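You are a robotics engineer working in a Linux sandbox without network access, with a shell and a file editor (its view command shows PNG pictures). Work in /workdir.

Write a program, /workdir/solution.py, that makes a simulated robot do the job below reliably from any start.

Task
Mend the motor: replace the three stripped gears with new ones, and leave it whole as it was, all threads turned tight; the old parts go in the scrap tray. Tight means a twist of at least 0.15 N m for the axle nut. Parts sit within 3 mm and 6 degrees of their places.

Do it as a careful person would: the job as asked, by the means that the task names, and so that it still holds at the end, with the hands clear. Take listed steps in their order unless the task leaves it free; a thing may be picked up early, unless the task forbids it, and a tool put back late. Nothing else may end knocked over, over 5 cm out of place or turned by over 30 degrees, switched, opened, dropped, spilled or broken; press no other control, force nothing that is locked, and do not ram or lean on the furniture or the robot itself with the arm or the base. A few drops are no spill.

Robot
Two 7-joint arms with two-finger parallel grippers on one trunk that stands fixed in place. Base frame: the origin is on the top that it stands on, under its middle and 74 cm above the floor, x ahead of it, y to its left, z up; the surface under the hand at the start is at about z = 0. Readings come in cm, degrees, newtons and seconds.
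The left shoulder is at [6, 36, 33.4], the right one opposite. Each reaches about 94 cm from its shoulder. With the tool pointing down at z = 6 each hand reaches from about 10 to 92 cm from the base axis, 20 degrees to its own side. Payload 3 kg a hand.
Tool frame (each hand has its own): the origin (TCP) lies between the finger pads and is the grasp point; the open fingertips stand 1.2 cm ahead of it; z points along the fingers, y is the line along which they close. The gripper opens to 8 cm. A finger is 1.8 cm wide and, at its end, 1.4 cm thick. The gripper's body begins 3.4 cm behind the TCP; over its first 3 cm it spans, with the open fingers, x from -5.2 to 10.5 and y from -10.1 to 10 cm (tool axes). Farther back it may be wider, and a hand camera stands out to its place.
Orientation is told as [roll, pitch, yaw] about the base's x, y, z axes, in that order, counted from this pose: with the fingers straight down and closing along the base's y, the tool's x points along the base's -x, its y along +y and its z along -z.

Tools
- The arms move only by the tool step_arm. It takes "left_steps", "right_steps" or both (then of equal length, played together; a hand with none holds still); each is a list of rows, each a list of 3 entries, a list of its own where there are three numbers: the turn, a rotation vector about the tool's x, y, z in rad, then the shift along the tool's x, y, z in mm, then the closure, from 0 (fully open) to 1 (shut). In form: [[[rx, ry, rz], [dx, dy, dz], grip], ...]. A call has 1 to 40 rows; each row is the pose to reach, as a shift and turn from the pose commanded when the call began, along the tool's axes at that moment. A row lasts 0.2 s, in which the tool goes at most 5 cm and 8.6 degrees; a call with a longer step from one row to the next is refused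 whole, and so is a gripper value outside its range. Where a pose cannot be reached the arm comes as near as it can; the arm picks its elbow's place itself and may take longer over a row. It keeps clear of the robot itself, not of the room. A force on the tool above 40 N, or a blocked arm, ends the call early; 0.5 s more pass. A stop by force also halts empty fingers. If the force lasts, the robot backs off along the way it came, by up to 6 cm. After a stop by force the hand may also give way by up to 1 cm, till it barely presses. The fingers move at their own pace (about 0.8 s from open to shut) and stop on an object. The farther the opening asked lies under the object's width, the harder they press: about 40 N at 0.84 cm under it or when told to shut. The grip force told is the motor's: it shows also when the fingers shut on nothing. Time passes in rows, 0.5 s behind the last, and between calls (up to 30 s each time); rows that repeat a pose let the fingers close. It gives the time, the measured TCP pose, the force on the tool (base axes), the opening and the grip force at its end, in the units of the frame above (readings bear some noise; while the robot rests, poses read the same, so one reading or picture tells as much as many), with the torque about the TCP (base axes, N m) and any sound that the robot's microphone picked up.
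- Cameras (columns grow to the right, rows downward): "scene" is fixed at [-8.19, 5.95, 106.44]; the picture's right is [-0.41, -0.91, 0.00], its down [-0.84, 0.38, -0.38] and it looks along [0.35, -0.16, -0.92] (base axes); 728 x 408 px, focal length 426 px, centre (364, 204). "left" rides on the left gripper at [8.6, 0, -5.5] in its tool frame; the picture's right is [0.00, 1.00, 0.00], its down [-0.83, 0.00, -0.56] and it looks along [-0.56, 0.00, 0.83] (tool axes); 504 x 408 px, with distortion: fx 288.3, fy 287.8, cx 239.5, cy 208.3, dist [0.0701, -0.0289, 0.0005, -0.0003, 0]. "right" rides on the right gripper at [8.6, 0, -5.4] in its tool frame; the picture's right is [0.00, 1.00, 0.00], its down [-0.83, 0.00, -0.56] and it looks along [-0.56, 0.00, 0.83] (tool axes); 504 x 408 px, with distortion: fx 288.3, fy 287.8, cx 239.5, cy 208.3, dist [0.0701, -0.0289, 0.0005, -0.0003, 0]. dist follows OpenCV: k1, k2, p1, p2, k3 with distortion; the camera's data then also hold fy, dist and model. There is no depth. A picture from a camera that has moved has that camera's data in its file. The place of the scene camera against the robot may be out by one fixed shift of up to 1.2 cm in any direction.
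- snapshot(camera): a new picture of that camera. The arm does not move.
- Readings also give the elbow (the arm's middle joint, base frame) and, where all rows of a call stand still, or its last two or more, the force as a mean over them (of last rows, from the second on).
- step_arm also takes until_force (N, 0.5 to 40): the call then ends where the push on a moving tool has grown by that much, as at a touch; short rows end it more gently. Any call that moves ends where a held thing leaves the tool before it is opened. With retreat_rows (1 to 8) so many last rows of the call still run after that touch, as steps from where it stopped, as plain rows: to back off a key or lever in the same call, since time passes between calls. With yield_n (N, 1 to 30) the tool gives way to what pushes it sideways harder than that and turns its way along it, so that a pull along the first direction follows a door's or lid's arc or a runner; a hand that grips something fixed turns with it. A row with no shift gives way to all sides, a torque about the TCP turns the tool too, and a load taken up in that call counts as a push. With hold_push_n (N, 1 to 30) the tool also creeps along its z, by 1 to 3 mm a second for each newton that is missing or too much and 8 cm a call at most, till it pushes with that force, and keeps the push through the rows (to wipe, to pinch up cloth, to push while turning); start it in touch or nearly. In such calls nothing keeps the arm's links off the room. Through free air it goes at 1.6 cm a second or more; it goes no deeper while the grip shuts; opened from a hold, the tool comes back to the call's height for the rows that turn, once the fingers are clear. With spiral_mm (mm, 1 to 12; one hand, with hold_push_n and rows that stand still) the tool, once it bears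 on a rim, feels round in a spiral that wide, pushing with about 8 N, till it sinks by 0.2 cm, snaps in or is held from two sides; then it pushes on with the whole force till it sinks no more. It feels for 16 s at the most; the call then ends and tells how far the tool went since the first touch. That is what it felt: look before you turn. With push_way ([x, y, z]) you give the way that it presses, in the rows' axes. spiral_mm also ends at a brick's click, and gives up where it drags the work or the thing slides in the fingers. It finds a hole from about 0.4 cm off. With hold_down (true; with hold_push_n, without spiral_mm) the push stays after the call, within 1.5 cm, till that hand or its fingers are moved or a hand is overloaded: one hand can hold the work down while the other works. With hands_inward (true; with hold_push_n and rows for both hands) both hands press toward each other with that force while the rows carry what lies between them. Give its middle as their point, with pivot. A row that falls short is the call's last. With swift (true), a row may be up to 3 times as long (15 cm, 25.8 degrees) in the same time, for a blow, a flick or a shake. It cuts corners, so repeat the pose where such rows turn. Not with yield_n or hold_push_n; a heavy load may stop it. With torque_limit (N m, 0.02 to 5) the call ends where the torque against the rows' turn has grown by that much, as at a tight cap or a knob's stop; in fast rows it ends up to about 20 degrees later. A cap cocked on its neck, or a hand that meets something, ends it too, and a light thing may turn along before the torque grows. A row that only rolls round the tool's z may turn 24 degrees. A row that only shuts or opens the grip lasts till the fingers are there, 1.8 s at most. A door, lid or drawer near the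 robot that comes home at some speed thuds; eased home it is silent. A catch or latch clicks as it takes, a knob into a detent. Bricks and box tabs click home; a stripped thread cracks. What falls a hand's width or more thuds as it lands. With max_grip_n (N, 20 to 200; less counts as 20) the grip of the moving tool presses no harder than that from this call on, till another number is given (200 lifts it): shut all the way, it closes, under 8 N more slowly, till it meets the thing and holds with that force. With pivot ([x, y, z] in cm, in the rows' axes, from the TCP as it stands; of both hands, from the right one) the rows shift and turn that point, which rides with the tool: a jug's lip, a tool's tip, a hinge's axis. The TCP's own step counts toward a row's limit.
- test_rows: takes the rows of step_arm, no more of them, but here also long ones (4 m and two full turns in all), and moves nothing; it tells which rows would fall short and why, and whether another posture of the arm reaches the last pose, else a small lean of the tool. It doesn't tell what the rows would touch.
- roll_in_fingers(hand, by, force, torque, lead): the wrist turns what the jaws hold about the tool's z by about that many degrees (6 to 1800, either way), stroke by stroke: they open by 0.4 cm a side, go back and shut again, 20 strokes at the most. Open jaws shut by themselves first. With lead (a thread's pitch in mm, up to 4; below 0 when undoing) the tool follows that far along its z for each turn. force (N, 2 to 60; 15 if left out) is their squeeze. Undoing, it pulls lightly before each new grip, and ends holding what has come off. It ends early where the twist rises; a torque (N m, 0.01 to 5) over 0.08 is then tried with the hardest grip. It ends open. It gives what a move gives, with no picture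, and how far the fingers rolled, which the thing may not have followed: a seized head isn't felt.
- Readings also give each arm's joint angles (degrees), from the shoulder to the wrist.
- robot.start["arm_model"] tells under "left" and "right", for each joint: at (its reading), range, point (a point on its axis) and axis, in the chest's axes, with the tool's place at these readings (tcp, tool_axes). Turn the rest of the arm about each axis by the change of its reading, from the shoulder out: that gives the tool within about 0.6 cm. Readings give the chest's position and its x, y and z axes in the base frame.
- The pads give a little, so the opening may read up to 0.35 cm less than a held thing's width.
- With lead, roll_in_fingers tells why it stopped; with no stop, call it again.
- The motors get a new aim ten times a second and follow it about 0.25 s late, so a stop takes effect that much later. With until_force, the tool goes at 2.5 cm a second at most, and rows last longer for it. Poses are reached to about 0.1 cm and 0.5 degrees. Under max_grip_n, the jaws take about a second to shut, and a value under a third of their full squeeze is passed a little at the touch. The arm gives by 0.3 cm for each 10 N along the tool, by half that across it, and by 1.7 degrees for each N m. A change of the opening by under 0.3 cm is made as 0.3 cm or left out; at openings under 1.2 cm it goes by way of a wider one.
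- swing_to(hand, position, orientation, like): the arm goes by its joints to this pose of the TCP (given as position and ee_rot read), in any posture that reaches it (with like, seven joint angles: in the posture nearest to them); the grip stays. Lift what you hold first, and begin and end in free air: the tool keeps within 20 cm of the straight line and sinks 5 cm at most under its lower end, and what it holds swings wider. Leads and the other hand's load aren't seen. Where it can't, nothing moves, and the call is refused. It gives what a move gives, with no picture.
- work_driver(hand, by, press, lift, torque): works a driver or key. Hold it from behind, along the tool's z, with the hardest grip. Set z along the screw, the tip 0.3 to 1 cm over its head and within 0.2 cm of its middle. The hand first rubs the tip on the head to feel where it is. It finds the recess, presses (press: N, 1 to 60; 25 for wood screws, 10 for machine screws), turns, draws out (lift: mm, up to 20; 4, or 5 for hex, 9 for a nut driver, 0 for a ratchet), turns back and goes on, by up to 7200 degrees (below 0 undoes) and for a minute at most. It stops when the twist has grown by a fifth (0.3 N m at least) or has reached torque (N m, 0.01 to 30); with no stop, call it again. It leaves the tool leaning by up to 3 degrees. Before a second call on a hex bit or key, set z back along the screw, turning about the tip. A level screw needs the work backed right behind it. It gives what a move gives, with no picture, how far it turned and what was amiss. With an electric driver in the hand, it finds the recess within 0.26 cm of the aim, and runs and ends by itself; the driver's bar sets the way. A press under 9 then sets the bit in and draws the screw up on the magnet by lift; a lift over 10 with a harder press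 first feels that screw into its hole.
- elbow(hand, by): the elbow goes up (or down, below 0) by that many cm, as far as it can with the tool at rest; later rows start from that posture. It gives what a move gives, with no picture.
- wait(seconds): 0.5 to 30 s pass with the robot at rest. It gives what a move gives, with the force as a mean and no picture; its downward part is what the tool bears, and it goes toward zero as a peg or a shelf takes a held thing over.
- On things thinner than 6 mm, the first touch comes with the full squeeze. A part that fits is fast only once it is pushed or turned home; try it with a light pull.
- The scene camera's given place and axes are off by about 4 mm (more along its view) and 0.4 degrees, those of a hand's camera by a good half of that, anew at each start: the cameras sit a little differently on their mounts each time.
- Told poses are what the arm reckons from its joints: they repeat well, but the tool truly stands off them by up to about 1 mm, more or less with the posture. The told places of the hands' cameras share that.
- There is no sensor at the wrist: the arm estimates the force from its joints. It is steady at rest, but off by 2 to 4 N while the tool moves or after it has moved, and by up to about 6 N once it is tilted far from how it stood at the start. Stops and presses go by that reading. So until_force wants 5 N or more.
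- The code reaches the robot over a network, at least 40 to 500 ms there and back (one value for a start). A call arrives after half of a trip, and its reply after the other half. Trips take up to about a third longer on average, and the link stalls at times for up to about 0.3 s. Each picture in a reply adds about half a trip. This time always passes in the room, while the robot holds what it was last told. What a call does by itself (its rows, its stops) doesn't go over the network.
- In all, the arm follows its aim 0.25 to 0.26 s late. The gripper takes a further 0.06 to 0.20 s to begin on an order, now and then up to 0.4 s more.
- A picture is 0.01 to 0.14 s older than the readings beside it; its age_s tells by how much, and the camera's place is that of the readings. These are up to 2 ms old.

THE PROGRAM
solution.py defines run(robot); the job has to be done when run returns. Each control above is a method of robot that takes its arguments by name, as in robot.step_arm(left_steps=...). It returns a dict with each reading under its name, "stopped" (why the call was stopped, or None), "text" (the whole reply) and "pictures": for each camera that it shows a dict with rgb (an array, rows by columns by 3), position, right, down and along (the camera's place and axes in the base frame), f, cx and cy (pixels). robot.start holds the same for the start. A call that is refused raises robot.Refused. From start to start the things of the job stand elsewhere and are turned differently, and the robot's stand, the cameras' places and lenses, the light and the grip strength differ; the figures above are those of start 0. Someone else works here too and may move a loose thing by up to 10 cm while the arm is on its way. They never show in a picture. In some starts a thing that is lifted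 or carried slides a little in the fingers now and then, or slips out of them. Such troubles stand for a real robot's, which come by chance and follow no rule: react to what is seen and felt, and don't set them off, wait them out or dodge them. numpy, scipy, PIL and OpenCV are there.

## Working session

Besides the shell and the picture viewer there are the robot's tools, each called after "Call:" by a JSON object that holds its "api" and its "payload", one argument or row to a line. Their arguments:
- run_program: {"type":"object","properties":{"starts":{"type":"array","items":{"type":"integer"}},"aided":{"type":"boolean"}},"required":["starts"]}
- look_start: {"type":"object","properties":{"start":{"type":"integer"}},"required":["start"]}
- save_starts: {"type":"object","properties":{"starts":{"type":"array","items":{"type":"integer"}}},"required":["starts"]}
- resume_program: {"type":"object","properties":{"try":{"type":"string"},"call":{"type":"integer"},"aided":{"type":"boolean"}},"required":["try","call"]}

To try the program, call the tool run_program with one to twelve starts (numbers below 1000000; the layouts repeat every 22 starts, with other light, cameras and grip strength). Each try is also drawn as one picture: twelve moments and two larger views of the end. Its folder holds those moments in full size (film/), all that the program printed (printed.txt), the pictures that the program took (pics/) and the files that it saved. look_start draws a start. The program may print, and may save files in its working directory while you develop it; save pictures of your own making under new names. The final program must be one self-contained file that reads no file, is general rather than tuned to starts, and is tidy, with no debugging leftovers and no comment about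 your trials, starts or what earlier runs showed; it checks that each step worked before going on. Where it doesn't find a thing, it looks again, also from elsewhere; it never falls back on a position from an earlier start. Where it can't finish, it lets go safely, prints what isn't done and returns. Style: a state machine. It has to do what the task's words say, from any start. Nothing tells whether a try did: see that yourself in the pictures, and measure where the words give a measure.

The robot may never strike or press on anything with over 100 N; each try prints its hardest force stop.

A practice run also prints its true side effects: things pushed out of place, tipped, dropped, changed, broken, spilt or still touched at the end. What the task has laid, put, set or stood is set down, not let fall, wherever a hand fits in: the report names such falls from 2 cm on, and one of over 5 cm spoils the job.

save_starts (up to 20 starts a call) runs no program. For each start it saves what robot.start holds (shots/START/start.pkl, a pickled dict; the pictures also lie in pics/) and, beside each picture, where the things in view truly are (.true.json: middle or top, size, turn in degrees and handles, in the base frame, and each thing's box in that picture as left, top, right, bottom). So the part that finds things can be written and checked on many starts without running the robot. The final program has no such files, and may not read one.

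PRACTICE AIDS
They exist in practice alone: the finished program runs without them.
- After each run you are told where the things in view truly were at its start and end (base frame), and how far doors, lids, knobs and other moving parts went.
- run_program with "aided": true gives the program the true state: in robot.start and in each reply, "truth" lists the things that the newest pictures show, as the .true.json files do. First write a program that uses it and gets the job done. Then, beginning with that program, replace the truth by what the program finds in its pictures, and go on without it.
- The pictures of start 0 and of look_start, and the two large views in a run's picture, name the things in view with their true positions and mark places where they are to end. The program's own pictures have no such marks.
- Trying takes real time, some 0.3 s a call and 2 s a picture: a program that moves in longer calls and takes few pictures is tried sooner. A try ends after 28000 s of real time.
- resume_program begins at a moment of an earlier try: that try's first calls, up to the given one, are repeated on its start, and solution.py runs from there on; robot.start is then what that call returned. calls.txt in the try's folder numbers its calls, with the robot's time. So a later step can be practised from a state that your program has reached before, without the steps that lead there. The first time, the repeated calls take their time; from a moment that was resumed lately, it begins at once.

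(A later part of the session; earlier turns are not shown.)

```bash
cd /workdir && cat src/c_eyes.py
```

```text
# ---------------------------------------------------------------- edge models

def circle(radius, z, centre=(0, 0), count=None):
    """Points on an edge, each with the edge's direction there."""
    count = count or int(np.clip(24 * radius, 16, 90))
    angles = np.arange(count) * 360 / count
    return np.c_[centre + radius * heading(angles), np.full(count, z), heading(angles + 90), np.zeros(count)]


def segment(start, end, count):
    start, change = np.array(start, float), np.subtract(end, start)
    points = start + np.outer((np.arange(count) + 0.5) / count, change)
    return np.c_[points, np.tile(change / np.linalg.norm(change), (count, 1))]


def around(count, *edges):
    """The edges, mirrored about the x axis and repeated evenly round the z axis."""
    edges = np.vstack(edges)
    edges = np.vstack([edges, edges * [1, -1, 1, 1, -1, 1]]).reshape(-1, 3)
    turns = Rotation.from_euler('z', np.arange(count) * 360 / count, degrees=True).as_matrix()
    return np.vstack([(edges @ turn.T).reshape(-1, 6) for turn in turns])


def rectangle(corners, count):
    return np.vstack([segment(a, b, count) for a, b in zip(corners, np.roll(corners, 1, 0))])


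def shell_rims():
    return [circle(6.94, 5.52), circle(6.11, 6.27), circle(5.91, 6.53), circle(1.71, 8.0),
            around(18, circle(0.15, 5.52, (6.56, 0), 8)[:4])]


class Shape:
    """What a thing looks like: its edges, the colour of a face, the cylinders that hide edges,
    the likeness that is enough to know it by, and its rough outline where that differs."""

    def __init__(self, edges, period, colour, face, solids=(), enough=0.35, rough=None):
        self.edges, self.period, self.solids, self.enough = np.vstack(edges), period, solids, enough
        self.colour, self.face = colour, face[:, :3]
        self.radius = distance(self.edges, [0, 0]).max()
        self.rough = Shape(rough, 0, colour, face, solids, enough=0.65) if rough else self


def gear_shape(colour):
    bearing_rings = [circle(radius, 1.2, count=24) for radius in (0.4, 0.61, 0.93, 1.1)]
    teeth = around(GEAR_TEETH, segment([1.88, 0.13, 1.2], [2.15, 0.06, 1.2], 2))
    return Shape([*bearing_rings, teeth], TOOTH, colour, circle(1.5, 1.2, count=8), [(1.8, 0, 1.12)],
                 rough=[circle(1.98, 1.2, count=32), circle(1.02, 1.2, count=32)])


SHELL_SOLIDS = ((6.05, 0, 6.25), (6.85, 5.25, 5.4), (1.62, 6, 7.9))
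HEX_CORNER, HEX_FLAT = np.array([1.12, 0]), 0.97 * heading(30)
SHAPES = {
    NUT: Shape([circle(0.63, 1.2, count=24), circle(1.25, 0.23),
                around(6, segment([*HEX_CORNER, 1.2], [*HEX_FLAT, 1.2], 3), segment([*HEX_CORNER, 0.26], [*HEX_CORNER, 1.2], 2),
                       segment([*HEX_CORNER, 0.26], [*HEX_FLAT, 0.26], 2))],
               60, 'grey', circle(0.8, 1.2, count=8), [(0.88, 0, 1.12)], enough=0.3),
    SPACER: Shape([circle(1.09, 1.3), circle(0.65, 1.3, count=24), circle(1.09, 0)],
                  0, 'red', circle(0.87, 1.3, count=8), [(1.07, 0, 1.22)], enough=0.5),
    SHELL: Shape([*shell_rims(), circle(0.62, 8.0)], 20, 'grey', circle(4, 6.5, count=8), SHELL_SOLIDS),
    PLATE: Shape([circle(1.45, 1.4), circle(0.65, 1.4, count=24),
                  around(3, circle(0.89, 0.27, (PIN_CIRCLE, 0), 20)[:5], circle(0.45, 0.27, (PIN_CIRCLE, 0), 12)[:6],
                         segment([1.1, 1.31, 0.27], [3.45, 0.89, 0.27], 8))],
                 120, 'grey', circle(1.05, 1.4, count=8), [(1.43, 0, 1.32)]),
    OLD_GEAR: gear_shape('orange'),
    NEW_GEAR: gear_shape('grey')}
CLOSED_MOTOR = Shape([*shell_rims(), circle(1.07, 8.0), circle(1.25, 9.45)], 20, 'grey', circle(4, 6.5, count=8),
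                     SHELL_SOLIDS + ((1.03, 8, 9.3), (1.2, 9.35, 9.42), (0.9, 9.3, 10.45), (0.55, 10, 10.8)))
CORNERS = np.array([[1, 1], [1, -1], [-1, -1], [-1, 1]])
TRAY = Shape([rectangle(np.c_[CORNERS * TRAY_SIZE / 2, np.full(4, TRAY_RIM)], 20)], 180, 'red',
             np.vstack([rectangle(np.c_[CORNERS * (TRAY_SIZE / 2 - 0.6), np.full(4, TRAY_RIM)], 4), circle(5.5, 3, count=8)]),
             enough=0.5)
LEAFLET = Shape([rectangle([[x, y * LEAFLET_WIDTH / 2, LEAFLET_SLOPE * x]
                            for x, y in (CORNERS + [1, 0]) * [LEAFLET_HEIGHT / LEAFLET_SLOPE / 2, 1]], 20)],
                360, 'grey', segment([3, -18, 3 * LEAFLET_SLOPE], [3, 18, 3 * LEAFLET_SLOPE], 8))


# ---------------------------------------------------------------- pictures

def sample(image, pixels):
    flat = pixels.reshape(-1, 2).astype(np.float32)
    padded = np.resize(flat, (len(flat) // 1000 + 1, 1000, 2))
    values = cv2.remap(image, padded, None, cv2.INTER_LINEAR, borderMode=cv2.BORDER_REPLICATE)
    return values.reshape(-1, *image.shape[2:])[:len(flat)].reshape(pixels.shape[:-1] + image.shape[2:])


def edge_field(image, blur):
    """For each pixel, a vector at twice the gradient's angle, of length near 1 on a clear edge."""
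    smooth = cv2.GaussianBlur(image, (0, 0), blur)
    level = cv2.GaussianBlur(image.mean(2), (0, 0), 2 * blur)[..., None] + 25
    across, down = (cv2.Sobel(smooth, cv2.CV_32F, *order) * blur / (8 * level) for order in ((1, 0), (0, 1)))
    field = np.dstack([(across ** 2 - down ** 2).mean(2), 2 * (across * down).mean(2)])
    return field / (np.linalg.norm(field, axis=2, keepdims=True) + 0.03 ** 2)


def colour_maps(image):
    """Where the picture shows each of the colours that tell the things apart."""
    red, green, blue = np.moveaxis(np.log(cv2.GaussianBlur(image, (0, 0), 0.8) + 3), -1, 0)
    warmth, greenness = red - green, green - (red + blue) / 2
    table = (greenness > 0.085) & (warmth < 0.07)
    maps = {'table': table, 'red': warmth > 0.6, 'orange': (warmth > 0.22) & (warmth < 0.7),
            'grey': ~table & (abs(warmth - 0.08) < 0.2)}
    return {name: where.astype(np.float32) for name, where in maps.items()}


class View:
    """A picture from a hand's camera."""

    def __init__(self, arm):
        picture = arm.robot.snapshot(camera=arm.name)['pictures'][arm.name]
        self.arm, self.hand, self.opening = arm, frame(arm.pose), arm.width
        self.image = picture['rgb'].astype(np.float32)
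        self.told = np.eye(4)
        self.told[:3, :3] = np.transpose([picture[key] for key in ('right', 'down', 'along')])
        self.told[:3, 3] = carried(self.hand, arm.camera_place)
        self.focus = np.array([picture['f'], picture.get('fy', picture['f'])])
        self.centre = np.array([picture['cx'], picture['cy']])
        self.lens = picture.get('dist', np.zeros(5))
        self.colours, self.fields = colour_maps(self.image), {}

    @property
    def camera(self):
        return self.told @ frame(self.arm.mount)

    def pixels(self, points):
        camera = self.camera
        seen = (points - camera[:3, 3]) @ camera[:3, :3]
        x, y = np.moveaxis(np.clip(seen[..., :2] / np.maximum(seen[..., 2:], 0.1), -1.2, 1.2), -1, 0)
        k1, k2, p1, p2, k3 = self.lens
        r2 = x * x + y * y
        gain = 1 + r2 * (k1 + r2 * (k2 + r2 * k3))
        return self.centre + self.focus * np.stack([x * gain + 2 * p1 * x * y + p2 * (r2 + 2 * x * x),
                                                    y * gain + 2 * p2 * x * y + p1 * (r2 + 2 * y * y)], -1)

    def scale(self, point):
        """Pixels to the cm at that point."""
        return self.focus[0] / np.linalg.norm(point[:3] - self.camera[:3, 3])

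    def within(self, pixels, border=3):
        return np.all((pixels > border) & (pixels < np.array(self.image.shape[1::-1]) - 1 - border), -1)

    def shows(self, points, solids=()):
        """Which points lie in the picture and behind neither the fingers nor a (pose, cylinder)."""
        eye = self.camera[:3, 3]
        in_hand = carried(np.linalg.inv(self.hand), np.vstack([eye, points]))
        depth = np.linspace(-1.2, 3.3, 16)
        share = (depth - in_hand[0, 2]) / np.minimum(in_hand[1:, 2:] - in_hand[0, 2], -0.01)
        x, y = (in_hand[0, k] + share * (in_hand[1:, k, None] - in_hand[0, k]) for k in (0, 1))
        flare = np.maximum(depth - 0.8, 0)
        outward = abs(y) - self.opening / 2
        hidden = ((share < 1) & (abs(x) < 1.05 + 0.2 * flare) & (outward > 0.3 * flare - 0.15)
                  & (outward < 1.6 + 0.9 * flare)).any(1)
        rays = (eye - points) / np.linalg.norm(eye - points, axis=1, keepdims=True)
        for pose, (radius, bottom, top) in solids:
            along = points[:, None] + rays[:, None] * np.geomspace(0.12, 14, 40)[:, None]
            inside = carried(np.linalg.inv(frame(pose)), along)
            hidden |= ((distance(inside, [0, 0]) < radius) & (inside[..., 2] > bottom) & (inside[..., 2] < top)).any(1)
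        return self.within(self.pixels(points)) & ~hidden

    def visible(self, shape, pose, solids=()):
        own = [(pose, solid) for solid in shape.solids]
        return shape.edges[self.shows(carried(frame(pose), shape.edges[:, :3]), own + list(solids))]

    def coloured(self, colour, points):
        pixels = self.pixels(points)
        return np.where(self.within(pixels), sample(self.colours[colour], pixels), 0.4)

    def trace(self, edges, pose, shifts=0.0):
        """The edges' pixels and normals in the picture."""
        matrix = frame(pose)
        points = carried(matrix, edges[:, :3]) + shifts
        pixels = self.pixels(points)
        tangents = self.pixels(points + 0.01 * edges[:, 3:] @ matrix[:3, :3].T) - pixels
        normals = tangents[..., ::-1] * [1, -1]
        return pixels, normals / (np.linalg.norm(normals, axis=-1, keepdims=True) + 1e-9)

    def match(self, edges, pose, shifts=0.0, blur=1.0):
        """How well the edges lie on the picture's, up to 1, for each shift of the pose."""
        if blur not in self.fields:
            self.fields[blur] = edge_field(self.image, blur)
        pixels, normals = self.trace(edges, pose, shifts)
        field, (x, y) = sample(self.fields[blur], pixels), np.moveaxis(normals, -1, 0)
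        agreement = (field[..., 0] * (x * x - y * y) + field[..., 1] * 2 * x * y) * self.within(pixels)
        return agreement.sum(-1) / max(len(edges), 1)

    def nearest_edges(self, pixels, normals, reach):
        """How far along each normal the picture's edge lies, and how clear it is."""
        steps = np.arange(-reach - 2, reach + 2.1, 0.5)
        lines = pixels[:, None] + steps[:, None] * normals[:, None]
        sideways = normals[:, None, ::-1] * [1, -1]
        colours = sum(sample(self.image, lines + k * sideways) for k in (-0.7, 0, 0.7)) / 3
        slopes = np.linalg.norm(ndimage.gaussian_filter1d(colours, 1.3, axis=1, order=1), axis=2)
        peaks = (slopes >= np.roll(slopes, 1, 1)) & (slopes >= np.roll(slopes, -1, 1)) & (abs(steps) <= reach)
        clarity = peaks * slopes / (slopes + 0.04 * (colours.mean((1, 2))[:, None] + 25))
        best = np.clip((clarity * np.exp(-0.5 * (steps / reach) ** 2)).argmax(1), 1, len(steps) - 2)
        before, peak, after = (slopes[np.arange(len(best)), best + k] for k in (-1, 0, 1))
        offsets = steps[best] + 0.25 * (after - before) / np.maximum(2 * peak - before - after, 1e-3)
        return offsets, clarity[np.arange(len(best)), best] ** 2


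# ---------------------------------------------------------------- fitting models to pictures

LYING = (1, 1, 0.005, 0.05, 0.05, 3)     # spreads of x, y, z, roll, pitch and yaw
HELD = (1, 1, 0.2, 3, 3, 3)
MOUNT_SPREAD = (0.25, 0.25, 0.25, 0.3, 0.3, 0.3)


def refine(views, shape, pose, spread, solids=(), reaches=(3, 2, 2, 1.5), calibrate=False):
    """Moves a model onto the pictures' edges, within the given spread of each of its six numbers.
    With calibrate, the camera's place on its mount is found along with it."""
    arm = views[0].arm
    spread = np.r_[spread, MOUNT_SPREAD if calibrate else ()]
    values = np.r_[pose, arm.mount]
    expected = np.r_[pose, np.zeros(6)][:len(spread)]
    seen = [view.visible(shape, pose, solids) for view in views]

    def traces(values):
        arm.mount = values[6:]
        return [view.trace(edges, values[:6]) for view, edges in zip(views, seen)]

    if min(map(len, seen)) < 10:
        return pose
    for reach in reaches:
        now = traces(values)
        offsets, clarity = np.hstack([view.nearest_edges(*trace, reach) for view, trace in zip(views, now)])
        pixels, normals = np.concatenate(now, 1)
        slopes = np.transpose([((np.concatenate(traces(values + 0.01 * unit), 1)[0] - pixels) * normals).sum(1) * 100
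                               for unit in np.eye(12)[:len(spread)]]) * spread
        change, away = np.zeros(len(spread)), (values[:len(spread)] - expected) / spread
        for _ in range(5):
            weights = clarity / (1 + ((offsets - slopes @ change) / (0.3 * reach)) ** 2)
            change = np.linalg.solve(slopes.T * weights @ slopes + np.eye(len(spread)), slopes.T * weights @ offsets - away)
        values[:len(spread)] += change * spread
    arm.mount = values[6:]
    return values[:6]


def level_shifts(reach, step):
    steps = step * np.arange(-(reach // step), reach // step + 1)
    return np.stack(np.meshgrid(steps, steps, [0]), -1).reshape(-1, 1, 3)


def likeness(view, shape, pose, solids=()):
    """How well the model lies on the picture, up to 1."""
    edges = view.visible(shape, pose, solids)
    face = carried(frame(pose), shape.face)
    face = face[view.shows(face, solids)]
    if not len(edges) or not len(face):
        return 0.0
    return view.match(edges, pose) * view.coloured(shape.colour, face).mean() * min(1.0, 2 * len(edges) / len(shape.edges))


def candidates(view, shape, guess, reach, turn, blur):
    """Poses at the guess's height where the shape's colour and blurred edges are, the best first."""
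    face = carried(frame(guess), shape.face)
    shifts = level_shifts(reach, blur / view.scale(guess))
    shifts = shifts[view.coloured(shape.colour, face + shifts).mean(1) > 0.45]
    shifts = shifts[view.shows(face.mean(0) + shifts[:, 0]) | (distance(shifts[:, 0], [0, 0]) < 1)]
    if not len(shifts):
        return []
    edges = shape.edges[np.linspace(0, len(shape.edges) - 1, 48).astype(int)]
    turn = min(turn, shape.period / 2)
    poses = [turned(guess, by) for by in np.arange(-turn, turn + 0.1, 4.5)]
    scores = np.array([view.match(edges, pose, shifts, blur)
                       * view.coloured(shape.colour, carried(frame(pose), shape.face) + shifts).mean(1) for pose in poses])
    found, best = [], scores.max(0)
    while len(found) < 8 and best.max() > max(0.1, 0.5 * scores.max()):
        k = best.argmax()
        found.append(poses[scores[:, k].argmax()] + np.r_[shifts[k, 0], 0, 0, 0])
        best[distance(shifts[:, 0], shifts[k, 0]) < 0.3 * shape.radius] = 0
    return found


def nudged(view, shape, pose, solids):
    """The best pose within a few pixels, at any turn of a finely repeating shape."""
    edges, scale = view.visible(shape, pose, solids), view.scale(pose)
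    shifts = level_shifts(3.3 / scale, 0.8 / scale)
    turn = shape.period / 2 if shape.period <= 20 else 3
    poses = [turned(pose, by) for by in np.arange(-turn, turn + 0.01, np.degrees(1.2 / (shape.radius * scale)))]
    scores = np.array([view.match(edges, option, shifts) for option in poses])
    k, n = np.unravel_index(scores.argmax(), scores.shape)
    return poses[k] + np.r_[shifts[n, 0], 0, 0, 0]


def locate(view, shape, guess, reach, solids=(), turn=180.0, spread=LYING):
    """The (likeness, pose) of what looks like the shape within reach of a guess, the best first."""
    blur = max(1.4, round(shape.radius * view.scale(guess) / 25, 1))
    found = []
    for pose in candidates(view, shape.rough, guess, reach, turn, blur):
        pose = refine([view], shape.rough, pose, spread, solids, reaches=(2 * blur, blur + 1))
        fine = shape if view.scale(pose) > 10 else shape.rough
        pose = refine([view], fine, nudged(view, fine, pose, solids), spread, solids, reaches=(2, 1.5))
        score = likeness(view, fine, pose, solids)
        if score > fine.enough:
            found.append((score, pose))
    return distinct(found, shape.radius)


def distinct(found, apart):
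    found = sorted(found, key=lambda entry: -entry[0])
    return [(score, pose) for k, (score, pose) in enumerate(found)
            if all(distance(pose, better) > apart for _, better in found[:k])]


def in_fingers(view, kind, guess):
    """The pose of a held part, which may have slid or tipped in the fingers; None if it isn't there."""
    shape = SHAPES[kind]
    found = [hit for sunk in (0, 0.35, 0.7) for hit in locate(view, shape, raised(guess, -sunk), 0.6, spread=HELD)]
    if not found:
        return None
    pose = max(found, key=lambda entry: entry[0])[1]
    if abs(pose[2] - guess[2]) > 0.15 or np.linalg.norm(pose[3:5] - guess[3:5]) > 2.5:
        return pose
    return refine([view], shape, np.r_[pose[:2], guess[2:5], pose[5]], LYING)


def on_post(view, kind, home, solids):
    """The pose of a part that is on its axle or pin, at any height; None if it isn't there."""
    found = []
    for z in np.arange(kind.seat, kind.entry + 0.5, 0.5):
        for score, pose in locate(view, SHAPES[kind], at_height(home, z), 0.4, solids):
            ray = pose[:3] + [0, 0, kind.height] - view.camera[:3, 3]
            pose[:3] += ray * ((home - pose)[:2] @ ray[:2]) / (ray[:2] @ ray[:2])
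            if distance(pose, home) < 0.3 and abs(pose[2] - z) < 0.6:
                found.append((score, pose))
    return max(found, key=lambda entry: entry[0])[1] if found else None


def lettering(view, shell):
    """The fine light marks on the shell's top, by radius and by degree of the shell's own angle."""
    radii, angles = np.meshgrid(np.arange(2.6, 5.6, 0.1), np.arange(360), indexing='ij')
    points = carried(frame(shell), np.dstack([radii[..., None] * heading(angles), np.full(radii.shape, 6.53)]))
    grey = sample(view.image.mean(2), view.pixels(points))
    marks = np.clip(cv2.morphologyEx(np.log(grey + 10), cv2.MORPH_TOPHAT, np.ones((5, 5))) - 0.15, 0, 0.3)
    seen = view.shows(points.reshape(-1, 3), [(shell, (2.0, 6, 8.3)), (shell, (1.5, 8, 11.2))]).reshape(radii.shape)
    return ndimage.gaussian_filter(marks * seen, 1.5, mode=('nearest', 'wrap'))


def by_lettering(view, shell, known):
    """The shell's pose with the one of its eighteen like yaws at which the lettering lies as known."""
    marks = lettering(view, shell)
    return turned(shell, max(range(-180, 180, 20), key=lambda by: (np.roll(marks, -by, 1) * known).sum()))


class Bench:
    """The bare table, as far as some pictures show it."""
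    CORNER, CELLS = np.array([-10, -100]), (110, 200)

    def __init__(self, views):
        cells = np.indices(self.CELLS).reshape(2, -1).T
        points = np.c_[cells + self.CORNER, np.zeros(len(cells))]
        bare = np.any([view.coloured('table', points) > 0.5 for view in views], 0).reshape(self.CELLS)
        bare = ndimage.binary_opening(bare, iterations=2)
        hull = cv2.convexHull(np.argwhere(bare)[:, ::-1].astype(np.int32))
        indoors = cv2.fillConvexPoly(np.zeros(self.CELLS, np.uint8), hull, 1) > 0
        self.maps = [ndimage.distance_transform_edt(free) - ndimage.distance_transform_edt(~free) for free in (bare, indoors)]

    def lookup(self, which, points):
        cells = np.clip(np.round(points[..., :2] - self.CORNER).astype(int), 0, np.array(self.CELLS) - 1)
        return self.maps[which][cells[..., 0], cells[..., 1]]

    def room(self, points):
        return self.lookup(0, points)

    def clutter(self, points):
        """The gap to whatever covers the table, taken to be twice as high as it is far from bare table."""
        return self.room(points) + 0.5 * points[..., 2]

    def walls(self, points):
        return self.lookup(1, points)
```

```bash
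cd /workdir && cat src/d_job.py
```

```text
# ---------------------------------------------------------------- the job

CRUISE = AXLE_TOP + 3.3      # height of the TCP that clears the axle with a small part in hand
LOOKOUT = 40.0               # height of the TCP for a wide view
HOVER = 6.0                  # of the TCP over a grip, for the last look
PATIENCE = 7                 # setbacks in one move before the job is given up
NUT_TORQUE = 0.3             # N m


@dataclass(eq=False)
class Part:
    kind: Kind
    pin: int = None             # which of the three pins a gear belongs on
    home: np.ndarray = None     # its pose in the motor
    pose: np.ndarray = None     # where it was last known to be
    in_motor: bool = True


def grip_pose(kind, pose, yaw, lean):
    """The hand's pose on an upright part."""
    height = kind.grip_height + (0 if kind.lean else 0.25 * abs(np.sin(np.radians(lean))))
    return pose_at(pose[:2] + (0.12 * heading(yaw) if kind.lean else 0), pose[2] + height, yaw, lean)


class Job:
    """A state machine: each state is a method that returns the next one."""

    def __init__(self, robot):
        self.robot = robot
        self.arms = {name: Arm(robot, name) for name in SIDES}
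        self.arm = self.arms['left']
        self.nut, self.spacer, self.shell, self.plate = (Part(kind) for kind in (NUT, SPACER, SHELL, PLATE))
        self.old = [Part(OLD_GEAR, pin) for pin in range(3)]
        self.new = [Part(NEW_GEAR, pin, in_motor=False) for pin in range(3)]
        covers = [self.nut, self.spacer, self.shell, self.plate]
        self.parts = covers + self.old + self.new
        self.moves = ([(part, self.set_aside) for part in covers] + [(part, self.scrap) for part in self.old]
                      + [(part, self.fit) for part in self.new + covers[::-1]])
        self.axle = self.leaflet = self.tray = self.bench = self.lettering = self.shell_spot = None
        self.held = None        # the frame of the held part, seen from the hand
        self.grip = None        # the hand's pose for the coming grasp
        self.setbacks = 0

    def run(self):
        state = self.find_motor
        while state:
            print('STATE', state.__name__, self.moves[0][0].kind.name if self.moves else '')  # dev
            try:
                state = state()
            except (Setback, self.robot.Refused) as setback:
                print(f'{state.__name__}: {setback}')
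                if isinstance(setback, Slipped):
                    self.part.pose, self.part.in_motor, self.held = pose_of(frame(self.arm.pose) @ self.held), False, None
                self.setbacks += 1
                state = self.recover if self.setbacks <= PATIENCE else self.give_up

    @property
    def part(self):
        return self.moves[0][0] if self.moves else None

    @property
    def destination(self):
        return self.moves[0][1]

    def move_done(self):
        self.moves.pop(0)
        self.setbacks = 0
        return self.next_move

    # ------------------------------------------------ getting about

    def obstacles(self):
        """For each known thing but the part in work, a function that gives the gap to it."""
        things = [post([2, 0], 6, 12), post([-1, 0], 3, 90), *[post(xy, 9, 45) for xy in SHOULDERS.values()]]
        if self.leaflet is not None:
            things.append(leaflet_wedge(self.leaflet))
        if self.tray is not None:
            things.append(tray_walls(self.tray))
        if self.axle is not None:
            things += [post(self.axle, 7, SHELL_TOP if self.shell.in_motor else SUN_TOP), post(self.axle, 1.7, AXLE_TOP)]
        return things + [post(part.pose, part.kind.radius, part.pose[2] + part.kind.height) for part in self.parts
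                         if part is not self.part and part.pose is not None and not part.in_motor]

    def gaps(self, points, poses):
        """The least gap to each obstacle as the hand, with these points on it, goes through the poses."""
        poses = np.atleast_2d(poses)
        placed = riding(points, poses)
        gaps = [gap(placed).min() for gap in [table_top, *self.obstacles()]]
        if self.leaflet is not None:
            gaps.append(leaflet_wedge(self.leaflet)(forearm_points(self.arm, poses)).min())
        return np.array(gaps)

    def clutter_gap(self, points, pose):
        placed = np.hstack([riding(points, pose[None]), forearm_points(self.arm, pose[None])])
        return min(self.bench.clutter(placed).min(), self.bench.walls(placed).min())

    def outline(self):
        """Points on the hand and on what it holds."""
        points = hand_points(max(self.arm.width, self.arm.opening))
        if self.held is None:
            return points
        rim = np.c_[self.part.kind.radius * heading(np.arange(0, 360, 30)), np.zeros(12)]
        return np.vstack([points, carried(self.held, rim)])

    def routes(self, goal):
        """Clear ways to a pose, the best first: up, across by one corner at most, and down."""
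        start, points = self.arm.pose, self.outline()
        wanted = np.minimum(2.5, self.gaps(points, [start, goal]) - 0.15)
        middle = (start + goal) / 2
        across = heading(bearing(goal - start) + 90) * min(1.0, distance(start, goal) / 30)
        found = []
        for height in max(start[2], goal[2]) + np.array([0, 3, 6, 9, 12, 16, 20, 26]):
            for aside in (0, 4, -4, 8, -8, 13, -13):
                corner = at_height(middle + np.r_[aside * across, 0, 0, 0, 0], height)
                path = [at_height(start, height), corner, at_height(goal, height), goal]
                line = line_through([start, *path], step=1.5, turn=8)
                if np.all(self.gaps(points, line) >= wanted):
                    found.append((height + 0.3 * abs(aside) + 3 * cramp(self.arm, line), path))
        return [path for _, path in sorted(found, key=lambda route: route[0])]

    def travel(self, goals, above):
        """Goes to so far above the first of the goals that the arm can reach, and returns that goal."""
        for goal in goals:
            for path in self.routes(raised(goal, above(goal) if callable(above) else above))[:3]:
                if self.arm.can_follow([*path, goal]):
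                    self.arm.move(*path, step=3.5 if self.held is None else 2.5)
                    return goal
        raise Setback('no way leads there')

    def look_from(self, xy, yaw, z=LOOKOUT):
        self.travel([pose_at(xy, z, option) for option in self.arm.yaws(np.array(xy), yaw)], 0)
        return View(self.arm)

    def ranked(self, poses, points):
        """The poses with enough room for the hand on its way down, the most comfortable first."""
        costs = []
        for pose in poses:
            line = [raised(pose, by) for by in np.linspace(0, HOVER, 4)]
            room = self.gaps(points, line).min()
            if room > 0.3:
                crowded = max(0, 1 - self.clutter_gap(points, pose)) if self.bench.room(pose) > 0 else 0
                twist = abs(pose[5] - self.arm.easy_yaw(pose))
                costs.append((4 * max(0, 2.5 - room) + crowded + 2 * cramp(self.arm, line) + twist / 120 + abs(pose[4]) / 6, pose))
        return [pose for _, pose in sorted(costs, key=lambda entry: entry[0])]

    def motor_grips(self, part):
        """The hand's poses on a part that sits in the motor, the best first."""
        kind, home = part.kind, part.home
        if part.pin is not None:
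            wishes = [bearing(home[:2] - self.axle) + off for off in (0, 10, -10, 20, -20)]
        elif kind is PLATE:
            wishes = sorted(wrap(home[5] + 60 + np.array([0, 120, 240])), key=abs)
        else:
            wishes = -self.arm.side * np.array([120, 150, 180, 90])
        return [grip_pose(kind, home, yaw, kind.lean) for wish in wishes for yaw in self.arm.yaws(home, wish)]

    def bench_grips(self, part):
        """The hand's poses on a loose part, the best first."""
        kind, pose = part.kind, part.pose
        if kind is PLATE:
            yaws = self.arm.yaws(pose, pose[5] + 60, 120)
        elif kind is SHELL:
            yaws = [yaw for grip in self.motor_grips(part) for yaw in self.arm.yaws(pose, pose[5] + grip[5] - part.home[5])]
        else:
            yaws = self.arm.yaws(pose, pose[5], 60 if kind is NUT else 15)
        points = hand_points(kind.width + 1.4)
        usual, leaning = ([grip_pose(kind, pose, yaw, lean) for lean in leans for yaw in yaws]
                          for leans in ([kind.lean], [lean for lean in (0, 15, 30, 42, -18) if abs(lean - kind.lean) > 5]))
        return self.ranked(usual, points)[:10] + self.ranked(leaning, points)[:12]

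    def parking(self, part):
        """Spots on the bare table for a part, each with a yaw of the hand, the best first."""
        arm, kind = self.arm, part.kind
        spots = np.stack(np.meshgrid(np.arange(20, 70, 2.0), np.arange(-70, 71, 2.0), [0.5]), -1).reshape(-1, 3)
        around = np.min([gap(spots) for gap in [self.bench.room, *self.obstacles()]], 0) - kind.radius
        if self.shell.in_motor and part is not self.shell:
            around = np.minimum(around, distance(spots, self.shell_spot) - SHELL.radius - kind.radius - 1)
        usable = (around > 1.2) & (abs(distance(spots, arm.shoulder) - 45) < 17)
        points, found = hand_points(kind.width + 1.4), []
        for spot, free in zip(spots[usable], around[usable]):
            cost = distance(spot, self.axle) + 1.5 * max(0, 17 - leaflet_wedge(self.leaflet)(spot)) + max(0, 5 - free)
            for turn in (-60, -30, 0, 30, 60) if kind.lean else (0, 45, 90):
                hand = grip_pose(kind, pose_at(spot, 0), bearing(spot[:2] - arm.shoulder) - arm.side * turn, kind.lean)
                room = min(free, self.gaps(points, hand)[1:].min(), self.clutter_gap(points, hand) + 0.5)
                if room > 1:
                    found.append((cost + 6 * max(0, 3 - room) + 3 * cramp(arm, hand), spot[:2], hand[5]))
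        return [(spot, yaw) for _, spot, yaw in sorted(found, key=lambda entry: entry[0])]

    # ------------------------------------------------ seeing

    def seek(self, what, shape, guess, reach, lookouts, count=1, turn=180.0):
        """Looks from one place after another till that many of a thing are seen."""
        for xy, yaw in lookouts:
            view = self.look_from(xy, yaw)
            found = locate(view, shape, guess, reach, turn=turn)
            if len(found) >= count:
                return view, [pose for _, pose in found[:count]]
        raise Setback(f'{what} not found')

    def sightings(self, view, part, guess, reach):
        """The poses at which the view shows the part lying loose, the likeliest first."""
        fellows = [other.pose for other in self.parts
                   if other.kind is part.kind and other is not part and other.pose is not None and not other.in_motor]
        leaflet = leaflet_wedge(self.leaflet)
        found = [pose for _, pose in locate(view, SHAPES[part.kind], guess, reach)
                 if all(distance(pose, fellow) > 1.5 for fellow in fellows)
                 and leaflet(np.linspace(pose[:3] + [0, 0, part.kind.height], view.camera[:3, 3])).min() > -0.5]
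        return [by_lettering(view, pose, self.lettering) for pose in found] if part.kind is SHELL else found

    def seen_in_motor(self, part, view=None):
        """The pose of a part on its axle or pin, or None."""
        view = view or View(self.arm)
        pose = on_post(view, part.kind, part.home, [(pose_at(self.axle, 0), (0.65, SUN_TOP, AXLE_TOP))])
        return by_lettering(view, pose, self.lettering) if part.kind is SHELL and pose is not None else pose

    def sits(self, part, pose):
        period = 360 if part.kind is SHELL else SHAPES[part.kind].period
        return (abs(pose[2] - part.kind.seat) < 0.28
                and (part.kind not in (SHELL, PLATE) or abs(wrap(pose[5] - part.home[5], period)) < 4))

    def measure_held(self):
        hand = frame(self.arm.pose)
        seen = in_fingers(View(self.arm), self.part.kind, pose_of(hand @ self.held))
        if seen is None:
            raise Setback('the part is not seen in the fingers')
        print('  . HELD', pose_of(self.held), pose_of(np.linalg.inv(hand) @ frame(seen)))  # dev
        self.held = np.linalg.inv(hand) @ frame(seen)

    # ------------------------------------------------ states: getting to know the bench

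    def find_motor(self):
        if self.axle is None:
            self.arms['right'].rest()
            self.arm.move(at_height(self.arm.pose, LOOKOUT), pose_at([38, 0], LOOKOUT, -60))
        lookouts = [([26, 0], 180), ([30, 15], 180), ([30, -15], 180), ([30, 0], 0)]
        _, (motor,) = self.seek('motor', CLOSED_MOTOR, pose_at([24, 0], SHELL.seat), 30, lookouts)
        self.axle = motor[:2]
        if distance(self.axle, self.arm.shoulder) < 31:
            self.arm.move(pose_at([40, 10], LOOKOUT, 0))
            self.arm.rest()
            self.arm = self.arms['right']
            self.arm.move(pose_at([40, -20], LOOKOUT + 4, 0), pose_at([36, 0], LOOKOUT, 0))
        return self.survey

    def survey(self):
        """Finds the things round the motor, then the motor's exact place together with the camera's."""
        side, axle = self.arm.side, self.axle
        behind = [(axle + [13, aside], 180) for aside in (0, 12, -12)]
        wide, _ = self.seek('new gears', SHAPES[NEW_GEAR], pose_at(axle + [8, 0], PEG_SEAT), 40, behind, count=3)
        ahead = [(axle + [14, aside], 0) for aside in (0, 8, -8)]
        front, (self.leaflet,) = self.seek('leaflet', LEAFLET, pose_at(axle + [20, 0], 0), 14, ahead, turn=27)
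        beside = self.look_from(axle + [24, 38 * side], 0)
        close = [self.look_from(axle, yaw * side, z) for yaw, z in ((-30, 23), (-210, 23), (-120, CRUISE))]
        motor = locate(close[0], CLOSED_MOTOR, pose_at(axle, SHELL.seat), 2)
        if not motor:
            raise Setback('the motor is not seen from near by')
        self.arm.mount = np.zeros(6)
        home = refine(close, CLOSED_MOTOR, motor[0][1], LYING, reaches=(6, 4, 3, 2), calibrate=True)
        home = refine([*close, wide], CLOSED_MOTOR, home, LYING, calibrate=True)
        if min(likeness(view, CLOSED_MOTOR, home) for view in close) < CLOSED_MOTOR.enough:
            raise Setback('the pictures of the motor do not agree')
        self.axle, self.lettering = home[:2], sum(lettering(view, home) for view in close)
        for part in (self.nut, self.spacer, self.shell):
            part.home = part.pose = at_height(home, part.kind.seat)

        gears = [pose for _, pose in locate(wide, SHAPES[NEW_GEAR], pose_at(axle + [8, 0], PEG_SEAT), 40)]
        for part, pose in zip(self.new, sorted(gears[:3], key=lambda gear: distance(gear, axle))):
            part.pose = pose
        trays = locate(wide, TRAY, pose_at(axle + [8, 0], 0), 36)
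        self.tray = trays[0][1] if trays else self.seek('scrap tray', TRAY, pose_at(axle + [8, 0], 0), 45, behind[1:])[1][0]
        self.bench = Bench([wide, front, beside])
        spots = self.parking(self.shell)
        if not spots:
            raise Setback('no room on the table')
        self.shell_spot = spots[0][0]
        print('  . SURVEY', home, self.arm.mount, self.tray, self.leaflet, self.shell_spot)  # dev
        return self.next_move

    def inspect_gearing(self):
        """The plate's arms lie on the pins, and each gear meshes with one tooth pointing straight outward."""
        self.plate.home = pose_at(self.axle, PLATE.seat)
        for yaw in (180, -120 * self.arm.side, -60 * self.arm.side):
            seen = self.seen_in_motor(self.plate, self.look_from(self.axle + 2 * heading(yaw + 180), yaw, CRUISE + 1))
            if seen is not None:
                break
        else:
            self.plate.home = None
            raise Setback('retaining plate not found')
        self.plate.home = self.plate.pose = pose_at(self.axle, PLATE.seat, seen[5])
        for old, new in zip(self.old, self.new):
            outward = 180 + wrap(seen[5] - 180, 120) + 120 * old.pin
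            old.home = old.pose = new.home = pose_at(self.axle + PIN_CIRCLE * heading(outward), OLD_GEAR.seat, outward)
        print('  . GEARING', seen)  # dev
        return self.next_move

    # ------------------------------------------------ states: taking a part

    def next_move(self):
        if self.shell_spot is None:
            return self.find_motor if self.axle is None else self.survey
        if not self.moves:
            return self.finish
        if self.part.home is None:
            return self.inspect_gearing
        return self.reach_into_motor if self.part.in_motor else self.reach_for_loose_part

    def reach_into_motor(self):
        part = self.part
        self.arm.opening = part.kind.opening
        grips = [raised(grip, part.pose[2] - part.kind.seat) for grip in self.motor_grips(part)]
        self.grip = self.travel(grips, lambda grip: max(CRUISE - grip[2], 2.5))
        return self.grasp

    def reach_for_loose_part(self):
        part, kind = self.part, self.part.kind
        self.arm.opening = kind.width + 1.4
        grip = self.travel(self.bench_grips(part), HOVER)
        seen = self.sightings(View(self.arm), part, part.pose, 12)
        if not seen:
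            return self.search
        before, part.pose = part.pose, min(seen, key=lambda pose: distance(pose, part.pose))
        turn = {NUT: wrap(part.pose[5] - before[5], 60), PLATE: wrap(part.pose[5] - before[5], 120),
                SHELL: wrap(part.pose[5] - before[5])}.get(kind, 0)
        if distance(part.pose, before) > 1.5 or abs(turn) > 8:
            print('MOVED', kind.name, before, part.pose)  # dev
            return self.reach_for_loose_part
        self.grip = grip_pose(kind, part.pose, grip[5] + turn, grip[4])
        return self.grasp

    def lookouts(self, near):
        """Poses that between them show the table within reach, beginning near a place."""
        spots = [np.array([x, self.axle[1] + aside]) for x in (8, 28, 56) for aside in range(-54, 55, 18)]
        spots = sorted((spot for spot in spots if distance(spot, self.arm.shoulder) < 80), key=lambda spot: distance(spot, near))
        for turn in (0, 180):
            for spot in [near[:2], *spots]:
                easy = self.arm.easy_yaw(spot) + turn
                poses = [pose_at(spot - 3 * heading(yaw), z, yaw) for z in (22, 30, 38)
                         for off in (40 * self.arm.side, 0, -40 * self.arm.side) for yaw in self.arm.yaws(spot, easy + off)]
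                yield [pose for pose in poses if self.gaps(self.outline(), pose).min() > 2 and cramp(self.arm, pose) < 1
                       and self.bench.walls(riding(self.outline(), pose[None])).min() > (0 if spot[0] > 40 else -20)][:3]

    def search(self):
        part = self.part
        self.arm.opening = FULL_OPENING
        if distance(part.pose, self.axle) < 9:
            for yaw in -self.arm.side * np.array([120, 210, 30]):
                seen = self.seen_in_motor(part, self.look_from(self.axle, yaw, CRUISE + 2))
                if seen is not None:
                    print('FOUND in motor', seen)  # dev
                    part.pose, part.in_motor = seen, True
                    return self.move_done if self.destination == self.fit and self.sits(part, seen) else self.next_move
        for poses in self.lookouts(part.pose):
            try:
                self.travel(poses, 0)
            except Setback:
                continue
            view = View(self.arm)
            for level in (0.0, PEG_SEAT) if part.kind is NEW_GEAR else (0.0,):
                seen = self.sightings(view, part, pose_at(self.arm.pose, level), 24)
                if seen:
                    print('FOUND', seen[0])  # dev
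                    part.pose = seen[0]
                    return self.reach_for_loose_part
        self.setbacks = PATIENCE
        raise Setback(f'{part.kind.name} not found')

    def grasp(self):
        arm, part = self.arm, self.part
        arm.move(raised(self.grip, 2.2), step=1.5)
        if arm.feel_to(self.grip, step=0.3) and arm.pose[2] > self.grip[2] + 0.25:
            raise Setback('the fingers met something')
        if part.kind is NUT and part.in_motor:
            return self.unscrew
        arm.set_opening(0)
        if abs(arm.width - part.kind.width) > 0.3:
            raise Setback('the fingers did not close on the part')
        return self.lift

    def unscrew(self):
        for _ in range(6):
            stop = self.arm.roll(-1080)
            self.part.pose = pose_at(self.axle, self.arm.pose[2] - NUT.grip_height, self.arm.pose[5])
            if 'come off' in stop:
                return self.lift
        raise Setback('the nut does not come off')

    def lift(self):
        arm, part, kind = self.arm, self.part, self.part.kind
        self.held = np.linalg.inv(frame(arm.pose)) @ frame(part.pose)
        unscrewed = kind is NUT and part.in_motor
        rise = AXLE_TOP + 1.5 - part.pose[2] if part.in_motor else 5
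        part.in_motor = False
        arm.move(raised(arm.pose, 2.5), step=0.5)
        arm.move(raised(arm.pose, max(rise - 2.5, 0.5)), step=1.5)
        if unscrewed:
            arm.unwind()
        return self.carry

    def carry(self):
        self.measure_held()
        slant = np.degrees(np.arccos(min(1.0, self.held[2, 2])))
        if self.destination == self.fit and abs(slant - self.part.kind.lean) > self.part.kind.leeway:
            return self.set_aside
        return self.destination

    # ------------------------------------------------ states: placing a part

    def hand_for(self, pose, yaw_near):
        """The hand's pose that puts the held part at a pose."""
        return pose_of(frame(pose) @ np.linalg.inv(self.held), yaw_near)

    def hand_with_yaw(self, xy, z, yaw):
        """The hand's pose, near a yaw, that holds the part level at a place."""
        return self.hand_for(pose_at(xy, z, yaw - pose_of(np.linalg.inv(self.held))[5]), yaw)

    def put_down(self, pose):
        self.arm.move(raised(pose, 1.4), step=1.5)
        for _ in range(3):
            self.arm.feel_to(raised(pose, -0.5), step=0.12, force=6)
            if self.arm.pose[2] < pose[2] + 0.3:
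                return self.let_go(HOVER)
        raise Setback('something lies in the way')

    def let_go(self, rise):
        arm, part = self.arm, self.part
        part.pose, self.held = pose_of(frame(arm.pose) @ self.held), None
        arm.set_opening(part.kind.opening)
        arm.move(raised(arm.pose, rise), step=1.5)

    def set_aside(self):
        part = self.part
        yaw = self.travel([self.hand_with_yaw(spot, 0, yaw) for spot, yaw in self.parking(part)[:30:3]], HOVER)[5]
        spot = pose_of(frame(self.arm.pose) @ self.held)
        self.measure_held()
        self.put_down(self.hand_with_yaw(spot, 0, yaw))
        part.pose = pose_at(part.pose, 0, part.pose[5])
        seen = self.sightings(View(self.arm), part, part.pose, 3)
        if not seen:
            return self.search
        part.pose = seen[0]
        return self.move_done if self.destination == self.set_aside else self.next_move

    def follow_tray(self, view):
        """Looks at the tray again. True if it has been moved, and with it what it holds."""
        found = locate(view, TRAY, self.tray, 12, turn=45)
        if not found or (distance(found[0][1], self.tray) < 1.2 and abs(found[0][1][5] - self.tray[5]) < 6):
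            return False
        shift, self.tray = frame(found[0][1]) @ np.linalg.inv(frame(self.tray)), found[0][1]
        print('TRAY MOVED', self.tray)  # dev
        for gear in self.old[:self.part.pin]:
            gear.pose = pose_of(shift @ frame(gear.pose))
        return True

    def in_tray(self, pose):
        along, across, _ = local(self.tray, pose[:3])
        return abs(along) < TRAY_SIZE[0] / 2 - 1.5 and abs(across) < TRAY_SIZE[1] / 2 - 1.5

    def scrap(self):
        arm, part = self.arm, self.part
        spots = [carried(frame(self.tray), np.array([along, across, 0]))[:2]
                 for along in np.linspace(-6.6, 6.6, 7) for across in (-3.1, 0, 3.1)]
        spots = [spot for spot in spots if all(distance(spot, gear.pose) > 4.8 for gear in self.old[:part.pin])]
        turn = frame(pose_at([0, 0], 0, -pose_of(np.linalg.inv(self.held))[5]))
        poses = [pose_of(frame(pose_at(spot, TRAY_FLOOR + OLD_GEAR.radius * np.sin(np.radians(tip)), yaw, tip))
                         @ turn @ np.linalg.inv(self.held), yaw)
                 for spot in sorted(spots, key=lambda spot: -distance(spot, arm.shoulder))[:6]
                 for yaw in arm.yaws(spot, 0, 15) for tip in (0, 12, 24)]
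        pose = self.travel(self.ranked(poses, hand_points(OLD_GEAR.opening))[:20], 14)
        if self.follow_tray(View(arm)):
            return self.scrap
        self.put_down(pose)
        view = View(arm)
        seen = self.sightings(view, part, pose_at(part.pose, TRAY_FLOOR), 3)
        if not seen:
            return self.search
        part.pose = seen[0]
        around = pose_at(part.pose, TRAY_FLOOR)[:3] + circle(2.6, 0)[:, :3]
        if view.coloured('red', around[view.shows(around)]).mean() < 0.4:
            raise Setback('the gear does not lie in the tray')
        return self.move_done

    def seat_pose(self, yaw):
        """The hand's pose, near a yaw, that holds the part in its place in the motor."""
        kind, home = self.part.kind, self.part.home
        hand = self.hand_with_yaw(home, kind.seat, yaw)
        if kind in (NUT, SPACER):
            return hand
        natural = pose_of(frame(hand) @ self.held)[5]
        turn = wrap(home[5] - natural, 360 if kind is SHELL else SHAPES[kind].period)
        return self.hand_for(pose_at(home, kind.seat, natural + turn), yaw + turn)

    def fit(self):
        arm, part, kind = self.arm, self.part, self.part.kind
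        goal = self.travel([self.seat_pose(grip[5]) for grip in self.motor_grips(part)], AXLE_TOP + 1.8 - kind.seat)
        self.measure_held()
        goal = self.seat_pose(goal[5])
        entry = raised(goal, kind.entry - kind.seat)
        arm.move(raised(entry, 1.2), step=1.5)
        arm.move(raised(entry, 0.4), step=0.4)
        arm.feel_to(raised(entry, -0.6), step=0.1)
        if arm.pose[2] > entry[2] - (0.15 if kind is NUT else 0.35):
            print('SPIRAL', kind.name, arm.pose - entry)  # dev
            arm.step([arm.pose] * 3, hold_push_n=8, spiral_mm=4)
            if arm.pose[2] > entry[2] - 0.15:
                raise Setback('the bore does not find its post')
        if kind is NUT:
            return self.screw_on
        twists = {NEW_GEAR: (2.5, -2.5, 5, -5, 6.7), SHELL: (1, -1, 2, -2), PLATE: (2, -2, 4, -4)}.get(kind, (0, 0))
        for twist in (0, *twists):
            if twist:
                print('TWIST', kind.name, twist, arm.pose - goal)  # dev
                arm.move(at_height(turned(goal, twist), arm.pose[2] + 0.25), step=0.2)
            arm.feel_to(raised(turned(goal, twist), -0.1), step=0.2, force=8)
            if arm.pose[2] < goal[2] + 0.25:
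                break
        else:
            raise Setback('it does not go home')
        print('  . FIT', kind.name, arm.pose - goal)  # dev
        part.in_motor = True
        self.let_go(CRUISE - arm.pose[2])
        return self.check_seat

    def screw_on(self):
        arm, nut = self.arm, self.nut
        self.held, nut.in_motor = None, True
        for _ in range(6):
            stop = arm.roll(1080, torque=NUT_TORQUE)
            print('  . ROLL', stop, arm.pose[2])  # dev
            if 'twist' in stop:
                break
        nut.pose = pose_at(self.axle, arm.pose[2] - NUT.grip_height)
        arm.opening = NUT.opening
        arm.move(at_height(arm.pose, CRUISE + 1), step=1.5)
        arm.unwind()
        if 'twist' not in stop:
            raise Setback('the nut does not come tight')
        return self.check_seat

    def check_seat(self):
        part = self.part
        for turn in (0, 40, -40, 80):
            yaw = self.arm.pose[5] if not turn else -120 * self.arm.side + turn
            upright = not turn and abs(self.arm.pose[4]) < 20
            seen = self.seen_in_motor(part, None if upright else self.look_from(self.axle, yaw, CRUISE + 1))
            if seen is not None:
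                print('  . SEAT', part.kind.name, seen - part.home)  # dev
                part.pose = seen
                if self.sits(part, seen):
                    return self.move_done
        if seen is None:
            part.in_motor = False
            return self.search
        raise Setback('it does not sit in its place')

    # ------------------------------------------------ states: setbacks and the end

    def rise_clear(self):
        arm = self.arm
        below = arm.pose[2] - pose_of(frame(arm.pose) @ self.held)[2] if self.held is not None else 1.5
        height = AXLE_TOP + 1.8 + below if self.axle is None or distance(arm.pose, self.axle) < 12 else HOVER + 2 + below
        if arm.pose[2] < height:
            arm.move(at_height(arm.pose, height), step=1.0)

    def recover(self):
        arm = self.arm
        View(arm)  # dev
        if self.held is None and arm.opening == 0:
            arm.set_opening(self.part.kind.opening)
        self.rise_clear()
        if self.setbacks > 1:
            arm.read(self.robot.elbow(hand=arm.name, by=15))
        if self.held is not None:
            return self.carry
        return self.search if self.shell_spot is not None and self.moves and not self.part.in_motor else self.next_move

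    def give_up(self):
        print('NOT DONE:', ', '.join(f'{part.kind.name} ({move.__name__})' for part, move in self.moves))
        return None

    def finish(self):
        self.look_from(self.axle + [9, 0], 180)
        print('DONE')
        return None


def run(robot):
    Job(robot).run()
```

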